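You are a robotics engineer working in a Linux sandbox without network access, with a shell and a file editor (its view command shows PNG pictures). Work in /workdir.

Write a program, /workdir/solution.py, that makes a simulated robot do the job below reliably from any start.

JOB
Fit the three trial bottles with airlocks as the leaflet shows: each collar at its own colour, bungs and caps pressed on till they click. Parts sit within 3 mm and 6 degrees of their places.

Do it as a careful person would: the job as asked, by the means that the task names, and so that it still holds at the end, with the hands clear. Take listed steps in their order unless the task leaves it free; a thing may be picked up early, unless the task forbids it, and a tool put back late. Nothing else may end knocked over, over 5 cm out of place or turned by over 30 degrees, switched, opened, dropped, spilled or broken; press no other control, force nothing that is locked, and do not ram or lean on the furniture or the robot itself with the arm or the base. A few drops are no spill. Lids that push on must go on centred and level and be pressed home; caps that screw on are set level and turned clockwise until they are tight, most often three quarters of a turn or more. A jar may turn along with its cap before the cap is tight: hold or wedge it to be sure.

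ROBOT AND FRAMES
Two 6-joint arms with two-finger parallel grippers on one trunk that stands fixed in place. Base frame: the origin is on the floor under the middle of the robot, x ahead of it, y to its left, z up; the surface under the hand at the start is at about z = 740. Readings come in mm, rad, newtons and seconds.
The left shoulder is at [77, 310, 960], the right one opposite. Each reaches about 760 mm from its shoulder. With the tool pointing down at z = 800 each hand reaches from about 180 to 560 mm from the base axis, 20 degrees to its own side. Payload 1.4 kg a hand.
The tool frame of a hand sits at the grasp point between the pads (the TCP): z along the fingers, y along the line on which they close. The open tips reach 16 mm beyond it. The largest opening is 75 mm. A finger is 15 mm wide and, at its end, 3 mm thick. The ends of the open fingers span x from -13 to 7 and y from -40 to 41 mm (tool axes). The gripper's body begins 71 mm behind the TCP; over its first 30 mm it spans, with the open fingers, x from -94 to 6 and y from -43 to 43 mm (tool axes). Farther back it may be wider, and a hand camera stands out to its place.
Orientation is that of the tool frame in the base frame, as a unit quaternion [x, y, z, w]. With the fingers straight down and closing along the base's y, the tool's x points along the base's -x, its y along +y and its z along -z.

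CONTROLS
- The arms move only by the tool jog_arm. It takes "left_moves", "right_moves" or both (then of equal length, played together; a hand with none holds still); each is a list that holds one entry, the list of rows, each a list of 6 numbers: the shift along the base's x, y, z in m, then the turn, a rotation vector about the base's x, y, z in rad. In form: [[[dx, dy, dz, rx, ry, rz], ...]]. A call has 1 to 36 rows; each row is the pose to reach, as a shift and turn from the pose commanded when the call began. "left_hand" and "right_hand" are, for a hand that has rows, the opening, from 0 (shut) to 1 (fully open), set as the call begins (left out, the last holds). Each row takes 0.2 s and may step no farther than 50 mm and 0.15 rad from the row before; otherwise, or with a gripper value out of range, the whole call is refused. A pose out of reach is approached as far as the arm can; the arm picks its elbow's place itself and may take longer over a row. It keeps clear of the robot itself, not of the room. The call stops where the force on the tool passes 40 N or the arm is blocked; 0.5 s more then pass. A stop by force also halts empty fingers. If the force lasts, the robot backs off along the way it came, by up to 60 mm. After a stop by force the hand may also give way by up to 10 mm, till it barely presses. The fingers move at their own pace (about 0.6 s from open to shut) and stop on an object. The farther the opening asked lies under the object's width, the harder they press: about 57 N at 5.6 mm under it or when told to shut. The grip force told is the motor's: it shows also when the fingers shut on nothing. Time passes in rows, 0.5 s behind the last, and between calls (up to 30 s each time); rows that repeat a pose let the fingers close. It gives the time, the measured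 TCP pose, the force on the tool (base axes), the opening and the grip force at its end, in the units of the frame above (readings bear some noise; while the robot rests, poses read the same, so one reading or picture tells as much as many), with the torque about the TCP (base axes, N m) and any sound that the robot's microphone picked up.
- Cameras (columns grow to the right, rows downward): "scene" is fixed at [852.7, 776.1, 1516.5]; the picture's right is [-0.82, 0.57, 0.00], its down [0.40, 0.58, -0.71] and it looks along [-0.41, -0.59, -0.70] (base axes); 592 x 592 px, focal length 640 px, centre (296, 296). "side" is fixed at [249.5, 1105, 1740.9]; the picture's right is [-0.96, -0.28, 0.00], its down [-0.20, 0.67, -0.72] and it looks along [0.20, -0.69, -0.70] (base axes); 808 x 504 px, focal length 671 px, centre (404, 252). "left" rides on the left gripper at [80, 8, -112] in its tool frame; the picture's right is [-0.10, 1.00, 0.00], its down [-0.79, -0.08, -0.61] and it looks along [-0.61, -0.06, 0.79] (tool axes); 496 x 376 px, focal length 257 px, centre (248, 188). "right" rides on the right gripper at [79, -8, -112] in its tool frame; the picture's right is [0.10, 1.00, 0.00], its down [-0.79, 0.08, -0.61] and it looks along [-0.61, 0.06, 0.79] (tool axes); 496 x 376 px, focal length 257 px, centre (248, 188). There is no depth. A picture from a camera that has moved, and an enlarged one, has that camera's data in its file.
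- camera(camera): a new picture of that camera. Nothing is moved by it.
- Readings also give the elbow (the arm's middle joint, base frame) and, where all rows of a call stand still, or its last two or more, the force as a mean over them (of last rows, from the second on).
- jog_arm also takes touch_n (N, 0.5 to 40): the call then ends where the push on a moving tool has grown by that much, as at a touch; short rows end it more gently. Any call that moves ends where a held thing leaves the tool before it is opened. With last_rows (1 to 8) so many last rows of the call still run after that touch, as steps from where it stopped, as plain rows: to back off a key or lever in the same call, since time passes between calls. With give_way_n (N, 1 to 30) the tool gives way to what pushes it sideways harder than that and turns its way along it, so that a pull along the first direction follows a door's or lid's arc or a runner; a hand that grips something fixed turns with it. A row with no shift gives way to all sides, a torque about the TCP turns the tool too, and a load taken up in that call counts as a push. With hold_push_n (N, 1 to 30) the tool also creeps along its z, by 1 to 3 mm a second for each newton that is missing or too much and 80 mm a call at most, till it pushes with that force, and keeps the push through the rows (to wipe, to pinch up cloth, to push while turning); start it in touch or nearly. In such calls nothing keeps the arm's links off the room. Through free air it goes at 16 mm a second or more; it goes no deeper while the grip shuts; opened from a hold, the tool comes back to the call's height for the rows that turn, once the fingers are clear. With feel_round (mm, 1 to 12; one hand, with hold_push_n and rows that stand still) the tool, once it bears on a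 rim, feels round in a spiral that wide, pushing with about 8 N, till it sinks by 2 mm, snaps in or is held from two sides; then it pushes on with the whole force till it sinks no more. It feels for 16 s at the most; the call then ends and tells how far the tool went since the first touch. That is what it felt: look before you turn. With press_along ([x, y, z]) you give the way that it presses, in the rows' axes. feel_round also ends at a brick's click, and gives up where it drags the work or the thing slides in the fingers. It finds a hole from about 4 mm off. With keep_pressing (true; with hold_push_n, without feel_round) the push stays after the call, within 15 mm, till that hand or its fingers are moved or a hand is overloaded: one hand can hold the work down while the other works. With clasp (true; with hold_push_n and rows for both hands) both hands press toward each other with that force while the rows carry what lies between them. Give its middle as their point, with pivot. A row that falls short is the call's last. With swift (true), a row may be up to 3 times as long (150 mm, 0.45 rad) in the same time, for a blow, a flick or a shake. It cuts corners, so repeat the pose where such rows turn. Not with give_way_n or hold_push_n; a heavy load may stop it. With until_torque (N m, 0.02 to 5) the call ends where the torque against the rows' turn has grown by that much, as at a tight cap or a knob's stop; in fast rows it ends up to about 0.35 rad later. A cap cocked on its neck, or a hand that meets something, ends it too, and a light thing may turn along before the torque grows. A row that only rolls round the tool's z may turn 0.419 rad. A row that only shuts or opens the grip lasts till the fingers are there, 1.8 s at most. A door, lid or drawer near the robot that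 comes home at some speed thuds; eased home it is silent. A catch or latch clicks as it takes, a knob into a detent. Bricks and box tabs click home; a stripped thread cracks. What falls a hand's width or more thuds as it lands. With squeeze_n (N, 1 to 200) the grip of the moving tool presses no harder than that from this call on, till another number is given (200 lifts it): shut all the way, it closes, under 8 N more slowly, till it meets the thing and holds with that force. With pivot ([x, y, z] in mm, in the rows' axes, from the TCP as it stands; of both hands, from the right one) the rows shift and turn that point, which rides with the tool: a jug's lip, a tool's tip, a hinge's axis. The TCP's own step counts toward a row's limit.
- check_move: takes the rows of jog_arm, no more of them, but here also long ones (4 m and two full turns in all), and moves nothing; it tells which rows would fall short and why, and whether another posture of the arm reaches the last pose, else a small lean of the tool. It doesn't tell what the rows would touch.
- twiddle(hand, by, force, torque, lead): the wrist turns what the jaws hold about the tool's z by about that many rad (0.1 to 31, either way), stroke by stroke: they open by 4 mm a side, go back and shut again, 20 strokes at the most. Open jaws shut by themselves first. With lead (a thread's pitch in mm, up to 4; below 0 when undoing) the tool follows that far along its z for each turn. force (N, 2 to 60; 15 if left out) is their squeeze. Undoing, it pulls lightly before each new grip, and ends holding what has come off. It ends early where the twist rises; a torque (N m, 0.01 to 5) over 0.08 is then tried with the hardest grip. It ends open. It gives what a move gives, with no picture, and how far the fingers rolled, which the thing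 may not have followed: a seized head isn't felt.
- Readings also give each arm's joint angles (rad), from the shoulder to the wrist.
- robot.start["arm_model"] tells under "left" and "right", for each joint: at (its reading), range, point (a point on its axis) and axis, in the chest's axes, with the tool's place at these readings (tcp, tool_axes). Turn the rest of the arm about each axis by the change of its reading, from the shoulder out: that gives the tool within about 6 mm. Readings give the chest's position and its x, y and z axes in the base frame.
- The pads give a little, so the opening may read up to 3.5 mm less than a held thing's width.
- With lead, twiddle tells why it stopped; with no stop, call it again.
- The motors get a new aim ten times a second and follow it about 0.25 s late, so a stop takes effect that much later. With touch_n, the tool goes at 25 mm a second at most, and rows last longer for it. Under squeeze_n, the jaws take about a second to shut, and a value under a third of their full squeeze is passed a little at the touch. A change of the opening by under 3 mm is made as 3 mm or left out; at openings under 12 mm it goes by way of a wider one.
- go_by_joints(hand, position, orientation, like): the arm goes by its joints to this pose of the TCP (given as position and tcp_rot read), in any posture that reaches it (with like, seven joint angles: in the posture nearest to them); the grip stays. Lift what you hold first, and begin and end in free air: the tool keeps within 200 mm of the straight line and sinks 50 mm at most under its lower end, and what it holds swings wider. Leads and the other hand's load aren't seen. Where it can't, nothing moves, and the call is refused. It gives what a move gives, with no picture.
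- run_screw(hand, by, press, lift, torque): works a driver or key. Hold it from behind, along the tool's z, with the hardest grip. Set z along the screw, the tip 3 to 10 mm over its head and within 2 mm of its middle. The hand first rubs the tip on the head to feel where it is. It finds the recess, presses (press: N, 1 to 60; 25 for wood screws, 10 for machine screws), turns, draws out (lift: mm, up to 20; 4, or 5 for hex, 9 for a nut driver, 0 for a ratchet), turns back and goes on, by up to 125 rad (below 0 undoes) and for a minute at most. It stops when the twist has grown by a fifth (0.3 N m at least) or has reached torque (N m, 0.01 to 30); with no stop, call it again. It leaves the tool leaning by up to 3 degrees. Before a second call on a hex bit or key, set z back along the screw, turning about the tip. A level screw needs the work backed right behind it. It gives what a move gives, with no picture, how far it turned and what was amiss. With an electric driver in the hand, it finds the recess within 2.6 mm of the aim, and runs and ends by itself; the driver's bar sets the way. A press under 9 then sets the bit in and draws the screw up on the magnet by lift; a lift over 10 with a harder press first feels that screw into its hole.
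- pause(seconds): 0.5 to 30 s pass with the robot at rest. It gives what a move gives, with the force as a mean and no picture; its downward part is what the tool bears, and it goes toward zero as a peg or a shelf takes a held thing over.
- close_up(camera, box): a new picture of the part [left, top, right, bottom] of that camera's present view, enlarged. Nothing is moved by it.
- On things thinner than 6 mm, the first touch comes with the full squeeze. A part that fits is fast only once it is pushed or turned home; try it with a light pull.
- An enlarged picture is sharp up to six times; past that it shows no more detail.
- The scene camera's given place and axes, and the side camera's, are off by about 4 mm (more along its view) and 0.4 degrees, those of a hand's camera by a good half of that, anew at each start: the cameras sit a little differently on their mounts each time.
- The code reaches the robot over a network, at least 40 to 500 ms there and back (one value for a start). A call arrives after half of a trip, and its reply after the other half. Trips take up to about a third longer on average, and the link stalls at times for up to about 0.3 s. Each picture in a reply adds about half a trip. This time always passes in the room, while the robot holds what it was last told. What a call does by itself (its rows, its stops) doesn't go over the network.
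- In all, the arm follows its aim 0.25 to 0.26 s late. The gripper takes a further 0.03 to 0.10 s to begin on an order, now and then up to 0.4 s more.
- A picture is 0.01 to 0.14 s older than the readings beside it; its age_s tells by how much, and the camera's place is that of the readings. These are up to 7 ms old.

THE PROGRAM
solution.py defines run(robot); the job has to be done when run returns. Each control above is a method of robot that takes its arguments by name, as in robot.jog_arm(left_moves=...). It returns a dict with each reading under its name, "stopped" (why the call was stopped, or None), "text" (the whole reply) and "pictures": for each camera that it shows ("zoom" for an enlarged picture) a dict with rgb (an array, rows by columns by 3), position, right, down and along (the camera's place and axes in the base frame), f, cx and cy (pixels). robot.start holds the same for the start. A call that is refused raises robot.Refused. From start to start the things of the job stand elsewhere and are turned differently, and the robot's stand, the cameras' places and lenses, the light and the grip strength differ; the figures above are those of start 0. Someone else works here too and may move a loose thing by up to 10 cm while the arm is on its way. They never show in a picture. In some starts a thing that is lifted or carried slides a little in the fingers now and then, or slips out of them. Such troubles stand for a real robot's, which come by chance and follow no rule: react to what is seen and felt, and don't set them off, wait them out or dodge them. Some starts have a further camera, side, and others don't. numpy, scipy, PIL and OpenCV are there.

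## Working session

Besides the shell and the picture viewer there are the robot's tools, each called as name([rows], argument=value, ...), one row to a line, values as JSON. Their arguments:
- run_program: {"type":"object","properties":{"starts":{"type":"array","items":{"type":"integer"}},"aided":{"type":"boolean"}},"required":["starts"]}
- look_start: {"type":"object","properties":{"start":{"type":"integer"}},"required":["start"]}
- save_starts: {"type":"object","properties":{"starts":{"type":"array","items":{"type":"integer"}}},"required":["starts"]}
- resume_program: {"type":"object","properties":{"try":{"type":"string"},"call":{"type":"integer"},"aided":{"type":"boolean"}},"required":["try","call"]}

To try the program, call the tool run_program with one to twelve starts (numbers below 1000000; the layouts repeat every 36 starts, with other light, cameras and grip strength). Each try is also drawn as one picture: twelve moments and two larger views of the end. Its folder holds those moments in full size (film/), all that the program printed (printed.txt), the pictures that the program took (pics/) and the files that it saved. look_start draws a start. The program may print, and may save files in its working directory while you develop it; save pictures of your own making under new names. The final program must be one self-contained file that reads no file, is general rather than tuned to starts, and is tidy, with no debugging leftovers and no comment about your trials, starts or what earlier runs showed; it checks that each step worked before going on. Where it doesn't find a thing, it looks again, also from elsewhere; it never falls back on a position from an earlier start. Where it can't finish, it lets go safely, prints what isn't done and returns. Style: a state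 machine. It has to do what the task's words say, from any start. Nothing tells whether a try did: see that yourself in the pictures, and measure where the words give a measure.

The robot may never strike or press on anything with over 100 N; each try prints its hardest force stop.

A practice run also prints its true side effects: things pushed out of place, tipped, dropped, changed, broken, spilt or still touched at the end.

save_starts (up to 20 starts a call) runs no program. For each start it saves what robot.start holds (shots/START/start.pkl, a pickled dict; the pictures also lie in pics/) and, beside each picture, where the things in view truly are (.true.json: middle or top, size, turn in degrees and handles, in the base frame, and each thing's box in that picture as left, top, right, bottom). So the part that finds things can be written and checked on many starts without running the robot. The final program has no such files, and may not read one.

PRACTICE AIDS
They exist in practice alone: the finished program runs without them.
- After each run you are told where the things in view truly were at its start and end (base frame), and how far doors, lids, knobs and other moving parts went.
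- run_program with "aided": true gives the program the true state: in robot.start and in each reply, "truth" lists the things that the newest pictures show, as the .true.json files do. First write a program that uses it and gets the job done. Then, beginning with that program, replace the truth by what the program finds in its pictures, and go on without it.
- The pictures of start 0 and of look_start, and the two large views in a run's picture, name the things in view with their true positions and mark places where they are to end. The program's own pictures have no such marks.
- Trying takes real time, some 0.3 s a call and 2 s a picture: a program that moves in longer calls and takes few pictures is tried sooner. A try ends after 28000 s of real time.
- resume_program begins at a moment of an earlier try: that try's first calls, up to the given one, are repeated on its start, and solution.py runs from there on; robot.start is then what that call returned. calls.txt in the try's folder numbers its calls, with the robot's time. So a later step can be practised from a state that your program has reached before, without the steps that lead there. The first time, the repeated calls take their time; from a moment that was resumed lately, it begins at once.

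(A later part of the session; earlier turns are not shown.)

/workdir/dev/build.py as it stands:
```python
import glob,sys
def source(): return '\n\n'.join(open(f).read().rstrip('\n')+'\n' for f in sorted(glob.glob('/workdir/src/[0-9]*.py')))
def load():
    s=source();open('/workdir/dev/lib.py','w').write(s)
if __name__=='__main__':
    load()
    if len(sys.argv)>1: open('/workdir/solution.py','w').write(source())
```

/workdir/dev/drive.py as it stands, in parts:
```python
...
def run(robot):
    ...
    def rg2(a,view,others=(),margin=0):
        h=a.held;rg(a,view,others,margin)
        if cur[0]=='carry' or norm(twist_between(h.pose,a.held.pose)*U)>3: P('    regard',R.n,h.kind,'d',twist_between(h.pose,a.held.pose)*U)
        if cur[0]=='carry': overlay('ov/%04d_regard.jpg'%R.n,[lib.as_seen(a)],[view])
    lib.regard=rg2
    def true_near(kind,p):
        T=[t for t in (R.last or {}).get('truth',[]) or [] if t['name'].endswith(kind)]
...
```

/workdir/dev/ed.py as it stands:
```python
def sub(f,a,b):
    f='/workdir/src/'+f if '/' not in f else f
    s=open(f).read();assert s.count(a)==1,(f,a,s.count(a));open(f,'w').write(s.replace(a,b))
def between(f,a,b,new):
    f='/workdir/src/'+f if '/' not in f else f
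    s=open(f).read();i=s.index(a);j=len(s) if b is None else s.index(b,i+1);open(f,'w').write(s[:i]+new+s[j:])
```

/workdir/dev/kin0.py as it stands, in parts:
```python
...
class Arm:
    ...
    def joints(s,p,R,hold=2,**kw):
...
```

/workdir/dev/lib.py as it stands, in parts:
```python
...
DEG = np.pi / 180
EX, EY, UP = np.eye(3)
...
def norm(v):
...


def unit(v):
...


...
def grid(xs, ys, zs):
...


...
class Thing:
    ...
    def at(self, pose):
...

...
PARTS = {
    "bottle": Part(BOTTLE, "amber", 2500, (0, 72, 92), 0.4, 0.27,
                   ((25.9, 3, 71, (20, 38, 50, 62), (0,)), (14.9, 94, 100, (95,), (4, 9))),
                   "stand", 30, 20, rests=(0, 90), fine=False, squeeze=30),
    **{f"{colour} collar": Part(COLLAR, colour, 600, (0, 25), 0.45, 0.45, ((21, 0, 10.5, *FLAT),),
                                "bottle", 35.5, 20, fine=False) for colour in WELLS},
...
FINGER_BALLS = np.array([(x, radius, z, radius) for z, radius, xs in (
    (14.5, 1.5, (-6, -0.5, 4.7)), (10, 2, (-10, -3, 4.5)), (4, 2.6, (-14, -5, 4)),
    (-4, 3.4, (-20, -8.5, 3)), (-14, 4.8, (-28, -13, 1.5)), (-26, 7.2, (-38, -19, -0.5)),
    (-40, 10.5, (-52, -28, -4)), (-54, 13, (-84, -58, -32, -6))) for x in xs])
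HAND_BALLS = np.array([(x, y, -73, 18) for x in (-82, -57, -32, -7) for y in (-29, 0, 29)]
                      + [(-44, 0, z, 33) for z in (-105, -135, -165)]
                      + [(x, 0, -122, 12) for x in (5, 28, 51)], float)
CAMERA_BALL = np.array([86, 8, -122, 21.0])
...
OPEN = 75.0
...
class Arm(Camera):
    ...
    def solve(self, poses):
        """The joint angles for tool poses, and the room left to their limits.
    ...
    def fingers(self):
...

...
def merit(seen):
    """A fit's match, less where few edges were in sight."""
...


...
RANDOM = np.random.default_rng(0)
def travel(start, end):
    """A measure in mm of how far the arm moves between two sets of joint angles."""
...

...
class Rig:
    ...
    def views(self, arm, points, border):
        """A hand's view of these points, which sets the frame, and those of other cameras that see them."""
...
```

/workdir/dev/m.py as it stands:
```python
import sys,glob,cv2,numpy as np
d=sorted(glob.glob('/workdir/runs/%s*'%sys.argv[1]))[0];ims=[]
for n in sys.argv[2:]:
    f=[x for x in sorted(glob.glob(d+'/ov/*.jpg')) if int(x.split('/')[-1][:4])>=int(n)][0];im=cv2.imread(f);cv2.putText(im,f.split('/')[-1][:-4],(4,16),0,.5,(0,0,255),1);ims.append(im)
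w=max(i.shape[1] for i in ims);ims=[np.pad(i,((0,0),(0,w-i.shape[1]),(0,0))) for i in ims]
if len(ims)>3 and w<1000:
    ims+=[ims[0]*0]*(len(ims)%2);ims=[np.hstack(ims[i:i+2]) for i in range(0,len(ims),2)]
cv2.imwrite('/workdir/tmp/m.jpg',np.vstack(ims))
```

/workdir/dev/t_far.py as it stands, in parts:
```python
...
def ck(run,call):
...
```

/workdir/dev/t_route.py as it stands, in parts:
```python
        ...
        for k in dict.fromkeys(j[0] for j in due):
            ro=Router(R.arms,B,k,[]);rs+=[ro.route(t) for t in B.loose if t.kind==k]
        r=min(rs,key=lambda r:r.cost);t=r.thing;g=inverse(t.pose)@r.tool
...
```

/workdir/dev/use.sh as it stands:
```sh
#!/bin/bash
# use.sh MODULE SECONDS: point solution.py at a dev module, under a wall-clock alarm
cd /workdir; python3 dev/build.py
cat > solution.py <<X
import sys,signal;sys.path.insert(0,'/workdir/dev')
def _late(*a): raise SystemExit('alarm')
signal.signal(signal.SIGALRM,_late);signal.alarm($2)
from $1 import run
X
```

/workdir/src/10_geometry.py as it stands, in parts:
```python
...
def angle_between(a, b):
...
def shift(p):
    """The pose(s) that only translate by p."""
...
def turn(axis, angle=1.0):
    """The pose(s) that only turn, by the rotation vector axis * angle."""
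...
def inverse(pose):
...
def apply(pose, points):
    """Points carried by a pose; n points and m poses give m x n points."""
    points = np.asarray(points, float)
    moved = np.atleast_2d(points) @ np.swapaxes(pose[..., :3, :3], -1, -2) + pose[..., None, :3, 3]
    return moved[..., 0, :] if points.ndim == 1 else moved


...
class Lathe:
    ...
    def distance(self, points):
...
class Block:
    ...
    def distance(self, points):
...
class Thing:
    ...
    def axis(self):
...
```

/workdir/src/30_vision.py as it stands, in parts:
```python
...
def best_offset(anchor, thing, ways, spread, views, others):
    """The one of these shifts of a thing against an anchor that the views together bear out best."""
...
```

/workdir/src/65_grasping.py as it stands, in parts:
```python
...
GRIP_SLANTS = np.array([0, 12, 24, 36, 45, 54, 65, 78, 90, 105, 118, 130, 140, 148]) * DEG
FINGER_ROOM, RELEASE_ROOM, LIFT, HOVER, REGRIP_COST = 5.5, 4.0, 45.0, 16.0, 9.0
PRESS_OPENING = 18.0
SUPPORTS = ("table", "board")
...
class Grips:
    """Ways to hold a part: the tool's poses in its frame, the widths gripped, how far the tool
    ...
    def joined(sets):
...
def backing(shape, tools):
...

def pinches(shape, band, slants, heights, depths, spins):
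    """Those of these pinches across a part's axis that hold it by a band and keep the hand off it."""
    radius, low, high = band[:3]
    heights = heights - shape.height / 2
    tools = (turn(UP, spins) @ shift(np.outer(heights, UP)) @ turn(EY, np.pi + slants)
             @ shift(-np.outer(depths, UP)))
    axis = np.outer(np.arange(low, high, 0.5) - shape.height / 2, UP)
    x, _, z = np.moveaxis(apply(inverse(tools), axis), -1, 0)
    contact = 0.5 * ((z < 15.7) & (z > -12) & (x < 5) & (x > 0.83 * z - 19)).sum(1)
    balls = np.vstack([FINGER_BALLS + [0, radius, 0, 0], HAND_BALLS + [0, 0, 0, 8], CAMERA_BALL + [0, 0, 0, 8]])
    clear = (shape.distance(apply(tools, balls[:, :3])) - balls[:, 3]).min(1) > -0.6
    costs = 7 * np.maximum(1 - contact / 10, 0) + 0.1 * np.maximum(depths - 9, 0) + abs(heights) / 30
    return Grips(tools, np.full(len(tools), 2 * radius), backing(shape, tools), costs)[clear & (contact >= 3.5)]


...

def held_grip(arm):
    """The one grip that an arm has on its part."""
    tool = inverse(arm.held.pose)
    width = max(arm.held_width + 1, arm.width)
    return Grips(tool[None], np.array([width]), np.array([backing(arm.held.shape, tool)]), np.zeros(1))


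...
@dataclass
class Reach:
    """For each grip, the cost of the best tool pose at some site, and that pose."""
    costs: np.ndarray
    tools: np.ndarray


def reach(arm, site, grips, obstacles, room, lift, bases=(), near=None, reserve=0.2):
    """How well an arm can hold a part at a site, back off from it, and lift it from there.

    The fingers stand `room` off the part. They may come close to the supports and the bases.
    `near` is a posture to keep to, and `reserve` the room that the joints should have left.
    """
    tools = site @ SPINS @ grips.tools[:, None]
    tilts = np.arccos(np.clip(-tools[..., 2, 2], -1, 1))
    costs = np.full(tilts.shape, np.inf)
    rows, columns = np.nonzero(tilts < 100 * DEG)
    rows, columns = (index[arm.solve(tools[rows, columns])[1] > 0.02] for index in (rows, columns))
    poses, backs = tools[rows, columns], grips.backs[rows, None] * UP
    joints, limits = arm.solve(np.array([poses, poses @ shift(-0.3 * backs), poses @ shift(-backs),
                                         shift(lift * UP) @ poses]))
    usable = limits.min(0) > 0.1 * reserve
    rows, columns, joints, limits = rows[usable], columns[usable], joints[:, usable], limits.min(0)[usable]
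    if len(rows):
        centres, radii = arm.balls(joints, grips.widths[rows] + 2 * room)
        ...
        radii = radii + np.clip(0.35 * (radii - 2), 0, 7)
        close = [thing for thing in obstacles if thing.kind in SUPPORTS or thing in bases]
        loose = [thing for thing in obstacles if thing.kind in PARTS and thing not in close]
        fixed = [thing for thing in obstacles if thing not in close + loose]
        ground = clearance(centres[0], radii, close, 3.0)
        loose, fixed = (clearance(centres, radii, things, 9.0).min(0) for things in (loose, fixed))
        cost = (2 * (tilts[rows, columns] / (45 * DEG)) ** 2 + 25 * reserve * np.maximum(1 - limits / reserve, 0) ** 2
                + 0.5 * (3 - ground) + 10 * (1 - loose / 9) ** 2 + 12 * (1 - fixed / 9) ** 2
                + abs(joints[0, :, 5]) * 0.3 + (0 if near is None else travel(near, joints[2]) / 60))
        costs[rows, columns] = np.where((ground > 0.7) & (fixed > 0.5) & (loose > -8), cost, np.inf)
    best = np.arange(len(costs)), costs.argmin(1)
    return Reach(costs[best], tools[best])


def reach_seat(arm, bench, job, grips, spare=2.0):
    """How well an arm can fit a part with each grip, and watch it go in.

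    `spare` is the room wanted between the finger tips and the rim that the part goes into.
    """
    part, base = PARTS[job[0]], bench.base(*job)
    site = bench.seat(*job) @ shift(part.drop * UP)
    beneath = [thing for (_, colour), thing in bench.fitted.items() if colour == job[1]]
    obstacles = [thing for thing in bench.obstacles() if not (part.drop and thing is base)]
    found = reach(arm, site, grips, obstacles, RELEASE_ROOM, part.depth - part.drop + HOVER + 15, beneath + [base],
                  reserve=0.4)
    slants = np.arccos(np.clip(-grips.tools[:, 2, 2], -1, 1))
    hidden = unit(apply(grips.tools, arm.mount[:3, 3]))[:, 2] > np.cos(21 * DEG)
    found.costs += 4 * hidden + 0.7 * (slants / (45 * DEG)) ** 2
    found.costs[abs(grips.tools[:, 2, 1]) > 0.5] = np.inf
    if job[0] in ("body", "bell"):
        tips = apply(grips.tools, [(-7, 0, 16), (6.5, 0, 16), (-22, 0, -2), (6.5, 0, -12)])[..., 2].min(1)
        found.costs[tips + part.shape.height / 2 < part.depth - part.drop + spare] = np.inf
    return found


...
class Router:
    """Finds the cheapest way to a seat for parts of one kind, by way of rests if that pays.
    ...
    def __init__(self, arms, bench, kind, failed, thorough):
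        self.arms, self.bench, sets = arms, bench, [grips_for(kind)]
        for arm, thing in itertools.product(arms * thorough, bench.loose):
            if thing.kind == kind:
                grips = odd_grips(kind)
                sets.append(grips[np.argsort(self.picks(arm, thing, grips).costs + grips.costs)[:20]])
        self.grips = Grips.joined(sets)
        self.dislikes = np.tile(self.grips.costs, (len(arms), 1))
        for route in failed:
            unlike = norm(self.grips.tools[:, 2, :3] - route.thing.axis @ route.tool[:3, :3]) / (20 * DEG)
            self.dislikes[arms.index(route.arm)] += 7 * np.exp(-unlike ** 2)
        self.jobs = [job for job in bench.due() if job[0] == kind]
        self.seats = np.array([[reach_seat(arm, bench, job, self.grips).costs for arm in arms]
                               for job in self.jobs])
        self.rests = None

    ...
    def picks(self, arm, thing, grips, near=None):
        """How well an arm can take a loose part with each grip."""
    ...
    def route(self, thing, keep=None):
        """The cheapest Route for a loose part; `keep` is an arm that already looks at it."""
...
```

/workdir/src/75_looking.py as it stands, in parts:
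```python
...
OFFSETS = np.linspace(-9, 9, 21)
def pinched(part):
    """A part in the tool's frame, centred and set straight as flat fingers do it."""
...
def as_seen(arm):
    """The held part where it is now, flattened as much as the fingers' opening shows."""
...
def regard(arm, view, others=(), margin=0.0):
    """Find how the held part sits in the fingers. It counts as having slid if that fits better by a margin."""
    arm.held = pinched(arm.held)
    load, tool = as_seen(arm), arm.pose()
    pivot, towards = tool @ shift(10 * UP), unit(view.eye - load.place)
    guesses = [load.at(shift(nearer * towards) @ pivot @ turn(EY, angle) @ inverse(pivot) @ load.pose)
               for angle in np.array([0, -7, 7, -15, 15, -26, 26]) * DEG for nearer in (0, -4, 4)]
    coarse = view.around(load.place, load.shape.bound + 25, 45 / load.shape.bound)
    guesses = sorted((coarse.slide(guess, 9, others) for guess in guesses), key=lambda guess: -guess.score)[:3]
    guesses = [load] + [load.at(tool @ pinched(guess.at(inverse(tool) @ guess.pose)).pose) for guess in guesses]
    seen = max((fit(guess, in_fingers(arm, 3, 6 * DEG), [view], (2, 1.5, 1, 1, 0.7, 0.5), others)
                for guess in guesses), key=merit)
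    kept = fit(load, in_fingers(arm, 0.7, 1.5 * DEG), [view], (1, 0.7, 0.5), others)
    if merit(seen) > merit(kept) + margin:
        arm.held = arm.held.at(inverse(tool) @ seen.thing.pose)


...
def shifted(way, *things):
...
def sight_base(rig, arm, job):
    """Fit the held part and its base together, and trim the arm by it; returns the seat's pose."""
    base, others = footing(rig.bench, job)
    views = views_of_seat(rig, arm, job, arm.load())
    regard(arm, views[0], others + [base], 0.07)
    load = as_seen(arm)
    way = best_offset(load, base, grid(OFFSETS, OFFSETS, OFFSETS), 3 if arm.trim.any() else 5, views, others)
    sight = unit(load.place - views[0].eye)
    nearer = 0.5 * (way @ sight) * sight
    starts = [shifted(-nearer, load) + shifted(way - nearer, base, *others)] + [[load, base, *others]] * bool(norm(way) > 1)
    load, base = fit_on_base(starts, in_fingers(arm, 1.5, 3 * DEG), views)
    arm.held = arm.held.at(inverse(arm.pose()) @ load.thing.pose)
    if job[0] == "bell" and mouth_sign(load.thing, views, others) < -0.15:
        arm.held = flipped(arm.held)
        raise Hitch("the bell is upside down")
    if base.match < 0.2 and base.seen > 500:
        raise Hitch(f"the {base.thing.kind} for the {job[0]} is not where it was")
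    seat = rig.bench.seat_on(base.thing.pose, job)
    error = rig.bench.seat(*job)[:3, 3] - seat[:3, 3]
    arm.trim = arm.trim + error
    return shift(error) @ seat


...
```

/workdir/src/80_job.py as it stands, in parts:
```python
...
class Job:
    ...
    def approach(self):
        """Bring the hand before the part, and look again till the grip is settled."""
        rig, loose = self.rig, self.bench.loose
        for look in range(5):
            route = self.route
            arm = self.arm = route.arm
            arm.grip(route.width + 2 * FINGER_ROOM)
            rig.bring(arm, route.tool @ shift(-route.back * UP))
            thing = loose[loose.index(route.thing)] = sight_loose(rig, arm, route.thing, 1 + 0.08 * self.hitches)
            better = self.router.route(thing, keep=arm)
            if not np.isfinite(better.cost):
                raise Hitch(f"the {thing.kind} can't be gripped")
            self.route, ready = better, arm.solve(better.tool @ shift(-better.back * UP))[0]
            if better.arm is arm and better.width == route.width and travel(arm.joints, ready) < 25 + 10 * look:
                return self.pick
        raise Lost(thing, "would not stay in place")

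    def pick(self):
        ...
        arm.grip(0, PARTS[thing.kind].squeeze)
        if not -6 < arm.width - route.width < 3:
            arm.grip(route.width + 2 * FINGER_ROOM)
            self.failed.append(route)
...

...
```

```bash
cd /workdir/dev; cat > e.py <<'X'
from ed import *
f='65_grasping.py'
between(f,'def pinches(','def held_grip(','''def pinches(shape, settings):
    """Pinches across a part's axis. Those that don't hold it, or bring the hand against it, cost infinitely.

    Each row of settings has a band's radius and ends, then the slant, height, depth, spin and skew.
    """
    radius, low, high, slant, height, depth, spin, skew = settings.T
    tools = (turn(UP, spin) @ shift(np.outer(height - shape.height / 2, UP)) @ turn(EY, np.pi + slant)
             @ shift(-np.outer(depth, UP)) @ turn(UP, skew))
    band = (np.linspace(low, high, 80).T - shape.height / 2)[..., None] * UP
    x, _, z = np.moveaxis(apply(inverse(tools), band), -1, 0)
    contact = (high - low) * ((z < 15.7) & (z > -12) & (x < 5) & (x > 0.83 * z - 19)).mean(1)
    widths = 2 * radius / np.cos(skew) + 20 * abs(np.tan(skew))
    balls = np.vstack([FINGER_BALLS, FINGER_BALLS * [1, -1, 1, 1], HAND_BALLS + [0, 0, 0, 8], CAMERA_BALL + [0, 0, 0, 8]])
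    sides = np.sign(balls[:, 1]) * (np.arange(len(balls)) < 2 * len(FINGER_BALLS))
    centres = apply(tools, balls[:, :3] + np.outer(widths / 2, sides)[..., None] * EY)
    holds = ((shape.distance(centres) - balls[:, 3]).min(1) > -0.6) & (contact >= 3.5) & (widths < OPEN - 12)
    costs = (7 * np.maximum(1 - contact / 10, 0) + 0.1 * np.maximum(depth - 9, 0) + np.maximum(depth - 13.5, 0)
             + abs(height - shape.height / 2) / 30 + 12 * abs(skew))
    return Grips(tools, widths, backing(shape, tools), np.where(holds, costs, np.inf))


@cache
def grips_for(kind):
    """Pinches across a part's axis at all slants to it, and for short parts from end to end."""
    shape, slants = PARTS[kind].shape, np.r_[GRIP_SLANTS, -GRIP_SLANTS[1:]]
    grips = pinches(shape, np.array([(*band[:3], *setting, 0, 0) for band in PARTS[kind].bands
                                     for setting in itertools.product(slants, *band[3:])]))
    sets = [grips[np.isfinite(grips.costs)]]
    if 20 < shape.height < 66:
        tools = np.array([turn(UP, spin * 5 * DEG) @ turn(EY, np.pi / 2) @ turn(UP, roll * np.pi) @ shift(-depth * UP)
                          for spin, roll, depth in itertools.product((-1, 0, 1), (-0.5, 0.5), (6, 12))])
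        sets.append(Grips(tools, np.full(12, shape.height), backing(shape, tools), np.full(12, 6.0)))
    return Grips.joined(sets)


def odd_grips(kind, judge, count=24):
    """Pinches for a part that is hard to get at: drawn at random, then bred from those that are judged best."""
    ranges = np.array([[(*band[:3], -GRIP_SLANTS[-1], band[1], band[4][0], 0, -0.5),
                        (*band[:3], GRIP_SLANTS[-1], band[2], 14.5, np.pi / 12, 0.5)] for band in PARTS[kind].bands])
    settings = RANDOM.uniform(ranges[:, 0], ranges[:, 1], (700, *ranges[:, 0].shape)).reshape(-1, 8)
    for spread in (1, 0.7, 0.5, 0.3, 0):
        grips = pinches(PARTS[kind].shape, settings)
        holding = np.flatnonzero(np.isfinite(grips.costs))
        best = holding[np.argsort(judge(grips[holding]) + grips.costs[holding])[:count]]
        changes = spread * RANDOM.normal(0, [0, 0, 0, 0.15, 4, 1.5, 0.1, 0.15], (15, len(best), 8))
        settings = np.vstack([settings[best], *(settings[best] + changes)])
        settings[:, 5], settings[:, 7] = settings[:, 5].clip(0, 15), settings[:, 7].clip(-0.55, 0.55)
    return grips[best]


''')
sub('10_geometry.py','''    """Points carried by a pose; n points and m poses give m x n points."""''','''    """Points carried by a pose; m poses and n (or m x n) points give m x n points."""''')
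between(f,'class Reach:','def reach(','''class Reach:
    """For each grip, the best tool pose at some site, its cost, and by how much it lacks room."""
    tools: np.ndarray
    costs: np.ndarray
    ranks: np.ndarray


''')
sub(f,'''    """For each grip, the best tool pose at some site, its cost, and by how much it lacks room."""''','''    """For each grip, the best tool pose at some site, its cost, and a rank that also grades those without room."""''')
sub(f,'''    costs = np.full(tilts.shape, np.inf)
''','''    ranks = np.full(tilts.shape, np.inf)
''')
between(f,'        costs[rows, columns] = np.where','def reach_seat','''        lack = np.maximum([0.7 - ground, 0.5 - fixed, -8 - loose], 0).sum(0)
        ranks[rows, columns] = cost + (lack > 0) * (NO_ROOM + 10 * lack)
    best = np.arange(len(ranks)), ranks.argmin(1)
    return Reach(tools[best], np.where(ranks[best] < NO_ROOM, ranks[best], np.inf), ranks[best])


''')
sub(f,'PRESS_OPENING = 18.0','PRESS_OPENING, NO_ROOM = 18.0, 100.0')
sub(f,'''                grips = odd_grips(kind)
                sets.append(grips[np.argsort(self.picks(arm, thing, grips).costs + grips.costs)[:20]])
''','''                sets.append(odd_grips(kind, lambda grips: self.picks(arm, thing, grips).ranks))
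''')
sub(f,'abs(grips.tools[:, 2, 1]) > 0.5]','abs(grips.tools[:, 2, 1]) > 0.1]')
sub('80_job.py','if not -6 < arm.width - route.width < 3:','if not 0.6 * route.width < arm.width < route.width + 3:')
X
python3 e.py; python3 build.py; cat > t_far3.py <<'X'
from t_far import *
for run,call,kind in (('030_start12',420,'body'),('030_start21',590,'body'),('030_start9',731,'bell')):
    job=ck(run,call);B=job.bench
    for it in range(3):
        t0=time.process_time();ro=Router(job.rig.arms,B,kind,[],True)
        for t in B.loose:
            if t.kind!=kind: continue
            r=ro.route(t);print(run,len(ro.grips.costs),[np.isfinite(ro.picks(a,t,ro.grips).costs).sum() for a in ro.arms],'%.1f'%r.cost,r.arm.name,'w%.1f slant %d tilt %d skew %d'%(r.width,angle_between(-r.tool[:3,2],r.thing.axis)/DEG,angle_between(-r.tool[:3,2],UP)/DEG,90-angle_between(r.tool[:3,1],r.thing.axis)/DEG),apply(inverse(r.tool),t.place),r.arm.solve(r.tool)[0].round(2).tolist(),r.job or r.rest[:3,2:].T.ravel(),'%.0fs'%(time.process_time()-t0))
X
timeout 500 python3 t_far3.py
```

```text
030_start12 248 [np.int64(36), np.int64(37)] 32.0 right w9.2 slant 137 tilt 49 skew 0 [-17.6   0.2  32.2] [0.46, 1.42, 0.57, 0.33, 0.22, 0.51] [  0.    1.    0.  424.8 311.2 755.6] 14s
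030_start12 248 [np.int64(31), np.int64(35)] 32.9 left w9.5 slant 136 tilt 48 skew 0 [-18.6  -0.4  32.3] [-0.49, 1.4, 0.58, 0.27, -0.17, -0.52] [  0.7   0.7   0.  424.8 311.2 755.6] 14s
030_start12 248 [np.int64(28), np.int64(35)] 32.4 left w9.1 slant 137 tilt 48 skew 0 [-19.5  -0.1  31.2] [-0.5, 1.42, 0.55, 0.28, -0.22, -0.48] [  0.7   0.7   0.  424.8 311.2 755.6] 14s
030_start21 248 [np.int64(0), np.int64(24)] 26.4 right w38.4 slant 50 tilt 45 skew 11 [-18.2  -5.   28.5] [-0.02, 1.23, 0.9, 0.24, -0.28, 0.06] [ -0.7  -0.7   0.  378.7 170.5 755.6] 18s
030_start21 248 [np.int64(0), np.int64(24)] 26.5 right w37.9 slant 50 tilt 45 skew 11 [-14.6  -3.7  25.2] [-0.02, 1.26, 0.84, 0.27, -0.28, 0.08] [ -0.7  -0.7   0.  378.7 170.5 755.6] 16s
030_start21 248 [np.int64(0), np.int64(25)] 26.6 right w38.2 slant 52 tilt 42 skew 11 [-20.7  -5.5  28. ] [-0.01, 1.26, 0.84, 0.31, -0.25, 0.04] [ -0.7  -0.7   0.  378.7 170.5 755.6] 16s
030_start9 384 [np.int64(25), np.int64(24)] 25.5 left w20.9 slant 98 tilt 29 skew 0 [-3.   0.  15.5] [-0.47, 1.24, 0.84, 0.53, 0.17, 1.58] [ -0.   -1.    0.  572.6 394.9 760.4] 28s
030_start9 384 [np.int64(25), np.int64(24)] 25.5 left w20.8 slant 98 tilt 29 skew 0 [-2.8 -0.  15.4] [-0.47, 1.24, 0.84, 0.52, 0.17, 1.58] [ -0.   -1.    0.  572.6 394.9 760.4] 29s
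030_start9 384 [np.int64(25), np.int64(24)] 26.0 left w21.3 slant 91 tilt 30 skew 1 [ 0.2  0.  15. ] [-0.35, 1.3, 0.74, 0.55, 0.11, -1.49] [ -0.   -1.    0.  572.6 394.9 760.4] 29s
```

```bash
cd /workdir/dev; cat > e.py <<'X'
from ed import *
f='65_grasping.py'
sub(f,'''0.1 * np.maximum(depth - 9, 0) + np.maximum(depth - 13.5, 0)
             + abs(height - shape.height / 2) / 30 + 12 * abs(skew))''','''0.1 * np.maximum(depth - 9, 0) + 12 * abs(skew)
             + 2.5 * np.maximum(depth - 12.5, 0) * np.sin(slant) ** 2 + abs(height - shape.height / 2) / 30)''')
sub(f,'''                + abs(joints[0, :, 5]) * 0.3 + (0 if near is None else travel(near, joints[2]) / 60))
''','''                + abs(joints[0, :, 5]) * 0.3)
        if near is not None:
            cost += np.interp(travel(near, joints[2]), (0, 80, 1000), (0, 4, 14))
''')
sub('80_job.py','''            if better.arm is arm and better.width == route.width and travel(arm.joints, ready) < 25 + 10 * look:''','''            same = better.arm is arm and abs(better.width - route.width) < 2
            if same and travel(arm.joints, ready) < 25 + 15 * look:''')
X
python3 e.py; python3 build.py; cat > o.sh <<'X'
#!/bin/bash
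# o.sh RUN FROM TO [all]
awk -v a=$2 -v b=$3 '/^[a-z_]+ call/{c=$3} c>=a&&c<=b' /workdir/runs/$1/out.txt | grep -v "^\(approach\|choose\|recover\|watch\|carry\) call" | sed 's/ t=.*//;s/  */ /g' | if [ -z "$4" ]; then grep -v "^ jog .*[0-9]$"; else cat; fi | cut -c1-190
X
./o.sh 030_start3 600 630; ./o.sh 030_start9 535 560; ./o.sh 030_start21 455 512
```

```text
 route cap [343.7 -63.7 756.7] t4 left cost 2.1 slant 24 tilt 27 back 52 trim [0. 0. 0.] -> ('cap', 'green')
 fit 607 v2 cap m0.66/531 d [-5.1 3.4 -3.5 1.4 -1. 8.7]
 route cap [343.7 -63.7 755. ] t3 left cost 3.0 slant 24 tilt 27 back 51 trim [ 5.1 -3.4 1.8] -> ('cap', 'green')
pick call 607
 regard 612 cap d [ 5.5 -0.1 -1.3 -0.1 -22.9 0. ]
## Trying again: the cap sits badly in the grip.
set_aside call 612
 regard 613 cap d [-0.1 -0. -0. -0. -0. 0. ]
put_down call 615
 route cap [ 409.9 -228.4 757.2] t4 right cost 5.7 slant 36 tilt 32 back 52 trim [0. 0. 0.] -> ('cap', 'green')
 fit 624 v2 cap m0.83/365 d [ 0.5 3.4 -0.9 3.9 2.4 -0. ]
 fit 628 v2 cap m0.76/399 d [ 1.1 -1.9 0.3 -0.2 0.2 8.8]
 route cap [ 409.9 -228.4 755.5] t0 right cost 6.4 slant 35 tilt 35 back 52 trim [-1.5 -1.5 -1. ] -> ('cap', 'green')
pick call 628
 route body [506. -87.4 765.7] t90 left cost 8.8 slant 65 tilt 29 back 63 trim [0. 0. 0.] -> ('body', 'red')
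 fit 541 v2 body m0.32/1263 d [ 4.8 -2.8 -3.2 -8. -0.1 0.2]
 route body [506. -87.4 765.6] t90 left cost 9.1 slant 65 tilt 29 back 63 trim [-4.8 2.8 3.1] -> ('body', 'red')
pick call 541
 regard 547 body d [ 3.3 0.2 -7.8 0.3 0.4 0.6]
## Trying again: the body sits badly in the grip.
set_aside call 547
 regard 548 body d [ 0.2 0.1 -0.1 -0. 0. -0. ]
put_down call 550
 route body [572.6 394.9 765.6] t89 left cost 12.1 slant 45 tilt 45 back 74 trim [0. 0. 0.] -> ('body', 'red')
 fit 558 v2 body m0.43/1428 d [-0.7 -8.8 5. 6.8 -0.7 -0.7]
 route body [572.6 394.9 765.6] t90 left cost 12.4 slant 44 tilt 45 back 74 trim [ 0.7 8.8 -5. ] -> ('body', 'red')
pick call 558
pick call 455
 regard 462 body d [ 0.1 -0.2 -1.2 0.2 -0.7 -0.1]
align call 465
 fit 468 v3 body m0.36/1170 bung m0.51/2488 rel [-5.4 -2.7 41.4] 0.7deg base [ 0.4 -1.8 0.5] ERR [0.6 0.3 0.7] tilt 1
 regard 471 body d [-3.1 -0.3 4.4 -0. 0. 0. ]
 fit 471 v2 body m0.36/1038 bung m0.51/1651 rel [-0.6 -0.8 30.5] 1.0deg base [-0.1 0.1 -0.4] ERR [0.5 0.1 0.8] tilt 1
insert call 471
 regard 474 body d [-2.7 0.3 4.4 -0.4 0. 0.3]
 fit 474 v2 body m0.33/933 bung m0.46/1620 rel [ 3.1 3.2 11.4] 0.3deg base [-0.5 -0.5 0.5] ERR [ 3.1 3.1 -1.3] tilt 0
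align call 476
 fit 478 v2 body m0.37/1039 bung m0.51/1653 rel [-5. -6.3 37.8] 0.8deg base [ 0.1 0.9 -0.7] ERR [ 0.1 -0.4 1.1] tilt 1
 fit 481 v2 body m0.34/1038 bung m0.53/1647 rel [-0.1 -0.1 29.6] 0.4deg base [-0.1 -0.5 0.4] ERR [ 0.9 -0.2 0.9] tilt 1
insert call 481
 regard 484 body d [-2.7 0.3 4.1 -0.6 -0.1 0.4]
 fit 484 v2 body m0.37/922 bung m0.47/1616 rel [ 3.6 4. 11.5] 0.9deg base [-0.3 -0.3 0.3] ERR [ 3.6 2.9 -1.2] tilt 1
align call 486
 fit 488 v2 body m0.35/1032 bung m0.50/1661 rel [-3.6 -6.9 37.5] 1.2deg base [ 0.1 1. -0.4] ERR [ 0.4 -0. 0.8] tilt 1
 regard 491 body d [-2.5 0.2 4.5 -0.3 1.7 0.2]
 fit 491 v2 body m0.37/1039 bung m0.51/1647 rel [-1.3 1.9 28.9] 0.9deg base [ 0.7 -0.5 -0.1] ERR [ 0.8 -0.2 1.2] tilt 1
 fit 494 v2 body m0.35/1038 bung m0.51/1649 rel [ 0.6 0.4 28.1] 0.1deg base [-0.8 -0.1 0.4] ERR [0.6 0.4 0.4] tilt 0
insert call 494
 regard 497 body d [-2.7 0.4 3.4 -0.6 1.5 0.5]
 fit 497 v2 body m0.36/916 bung m0.47/1620 rel [ 3.8 3.7 10.6] 1.5deg base [-0.8 0.3 0.7] ERR [ 3.9 3.8 -1.1] tilt 0
align call 499
 fit 501 v2 body m0.32/1013 bung m0.53/1657 rel [-1.8 -3.2 37.2] 1.5deg base [ 0.1 -0.3 -0.3] ERR [ 4.3 3.8 -1.5] tilt 1
 fit 504 v2 body m0.36/1029 bung m0.51/1664 rel [-3.4 -1.8 29.8] 1.0deg base [ 0.9 -0.1 -0.5] ERR [0.7 0.1 0.1] tilt 0
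 regard 507 body d [-3.4 0.2 4.8 -0.3 -0.1 0.2]
 fit 507 v2 body m0.37/1036 bung m0.52/1656 rel [-0.2 0.3 28.5] 0.4deg base [0.4 0.5 0.1] ERR [0.8 0.1 0.8] tilt 1
insert call 507
 regard 510 body d [-1.9 0.4 3.7 -0.4 2. 0.3]
 fit 510 v2 body m0.37/920 bung m0.44/1616 rel [ 2.8 2.6 11.2] 1.6deg base [-0.9 0. 0.2] ERR [ 3. 2.6 -1.5] tilt 0
## Trying again: the body would not go in.
set_aside call 511
 regard 513 body d [-0.8 -0. 1.1 0.6 -1.4 -0.5]
```

```bash
cd /workdir/dev; H=50 UP=-15 python3 z.py 030_start21 471 474 484; cp ../tmp/m.jpg ../tmp/m2.jpg;  python3 m.py 030_start3 607 612; cp ../tmp/m.jpg ../tmp/m3.jpg; python3 m.py 030_start9 541 547; python3 - <<'X'
import cv2,numpy as np
a=[cv2.imread('/workdir/tmp/m%s.jpg'%k) for k in('2','3','')];a=[cv2.resize(i,None,fx=600/i.shape[0],fy=600/i.shape[0],interpolation=cv2.INTER_AREA) for i in a];cv2.imwrite('/workdir/tmp/m.jpg',np.hstack(a))
X
```

```text
(no output)
```

View /workdir/tmp/m.jpg

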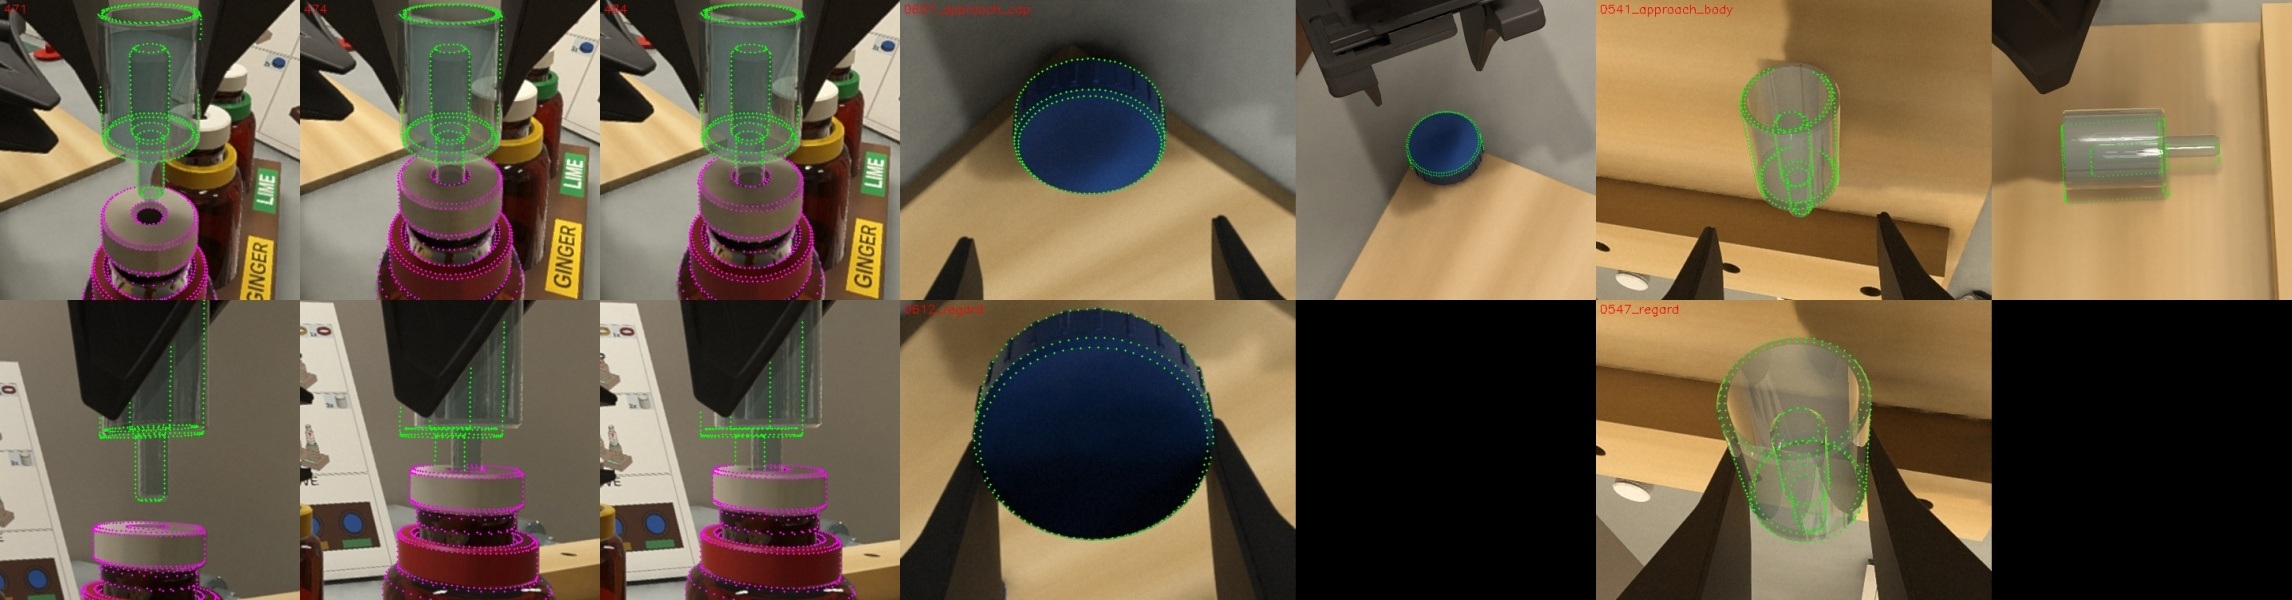

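```bash
cd /workdir/dev; cat > e.py <<'X'
from ed import *
f='75_looking.py'
between(f,'''    regard(arm, views[0], others + [base], 0.07)''','''    load, base = fit_on_base''','''    loads, starts = [as_seen(arm)], []
    if regard(arm, views[0], others + [base], 0.07):
        loads.append(as_seen(arm))
    for load in loads:
        way = best_offset(load, base, grid(OFFSETS, OFFSETS, OFFSETS), 3 if arm.trim.any() else 5, views, others)
        sight = unit(load.place - views[0].eye)
        nearer = 0.5 * (way @ sight) * sight
        starts.append(shifted(-nearer, load) + shifted(way - nearer, base, *others))
        if norm(way) > 1:
            starts.append([load, base, *others])
''')
sub(f,'''    """Find how the held part sits in the fingers. It counts as having slid if that fits better by a margin."""''','''    """Find how the held part sits in the fingers; True if it has slid, which has to fit better by a margin."""''')
sub(f,'''    if merit(seen) > merit(kept) + margin:
        arm.held = arm.held.at(inverse(tool) @ seen.thing.pose)
''','''    slid = merit(seen) > merit(kept) + margin
    if slid:
        arm.held = arm.held.at(inverse(tool) @ seen.thing.pose)
    return slid
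''')
sub(f,'''    arm.held = pinched(arm.held)
    load, tool''','''    load, tool''')
sub(f,'''    loads, starts = [as_seen(arm)], []
''','''    arm.held = pinched(arm.held)
    loads, starts = [as_seen(arm)], []
''')
sub('/workdir/dev/drive.py','h=a.held;rg(a,view,others,margin)','h=a.held;res=rg(a,view,others,margin)')
sub('/workdir/dev/drive.py',"[lib.as_seen(a)],[view])\n","[lib.as_seen(a)],[view])\n        return res\n")
sub('/workdir/dev/t_route.py','Router(R.arms,B,k,[])','Router(R.arms,B,k,[],False)')
X
python3 e.py; ./use.sh drive 3300; grep -h ERR ../runs/030*/out.txt | sed 's/.*v\([0-9]\) \([a-z]*\) .*ERR \[\(.*\)\].*/\2 \3/' | python3 -c "
import sys,collections,numpy as np
S=collections.defaultdict(list)
for l in sys.stdin: k,*v=l.split();S[k].append(np.array(v,float))
for k,v in S.items(): v=np.array(v);print(k,len(v),np.percentile(np.hypot(v[:,0],v[:,1]),[50,90,100]).round(1),np.percentile(v[:,2],[0,10,50,90,100]).round(1))"
```

```text
bottle 65 [1.  2.1 3.1] [-0.5  0.   0.4  1.9  4.6]
yellow 21 [0.7 1.1 1.9] [-0.8 -0.6  0.3  0.6  0.8]
red 21 [0.7 1.1 1.4] [-0.6 -0.3  0.4  0.8  1.5]
green 23 [0.8 1.3 1.8] [-0.8 -0.5  0.2  0.6  1.3]
bung 37 [0.7 1.4 2.1] [-1.2 -0.8 -0.2  0.1  0.8]
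body 47 [0.7 2.8 5.7] [-1.5 -0.6  0.7  1.3  1.5]
bell 29 [0.8 1.5 2.4] [-0.4 -0.2  0.1  0.6  0.9]
cap 4 [0.7 1.2 1.3] [-0.7 -0.5  0.   0.9  1.2]
```

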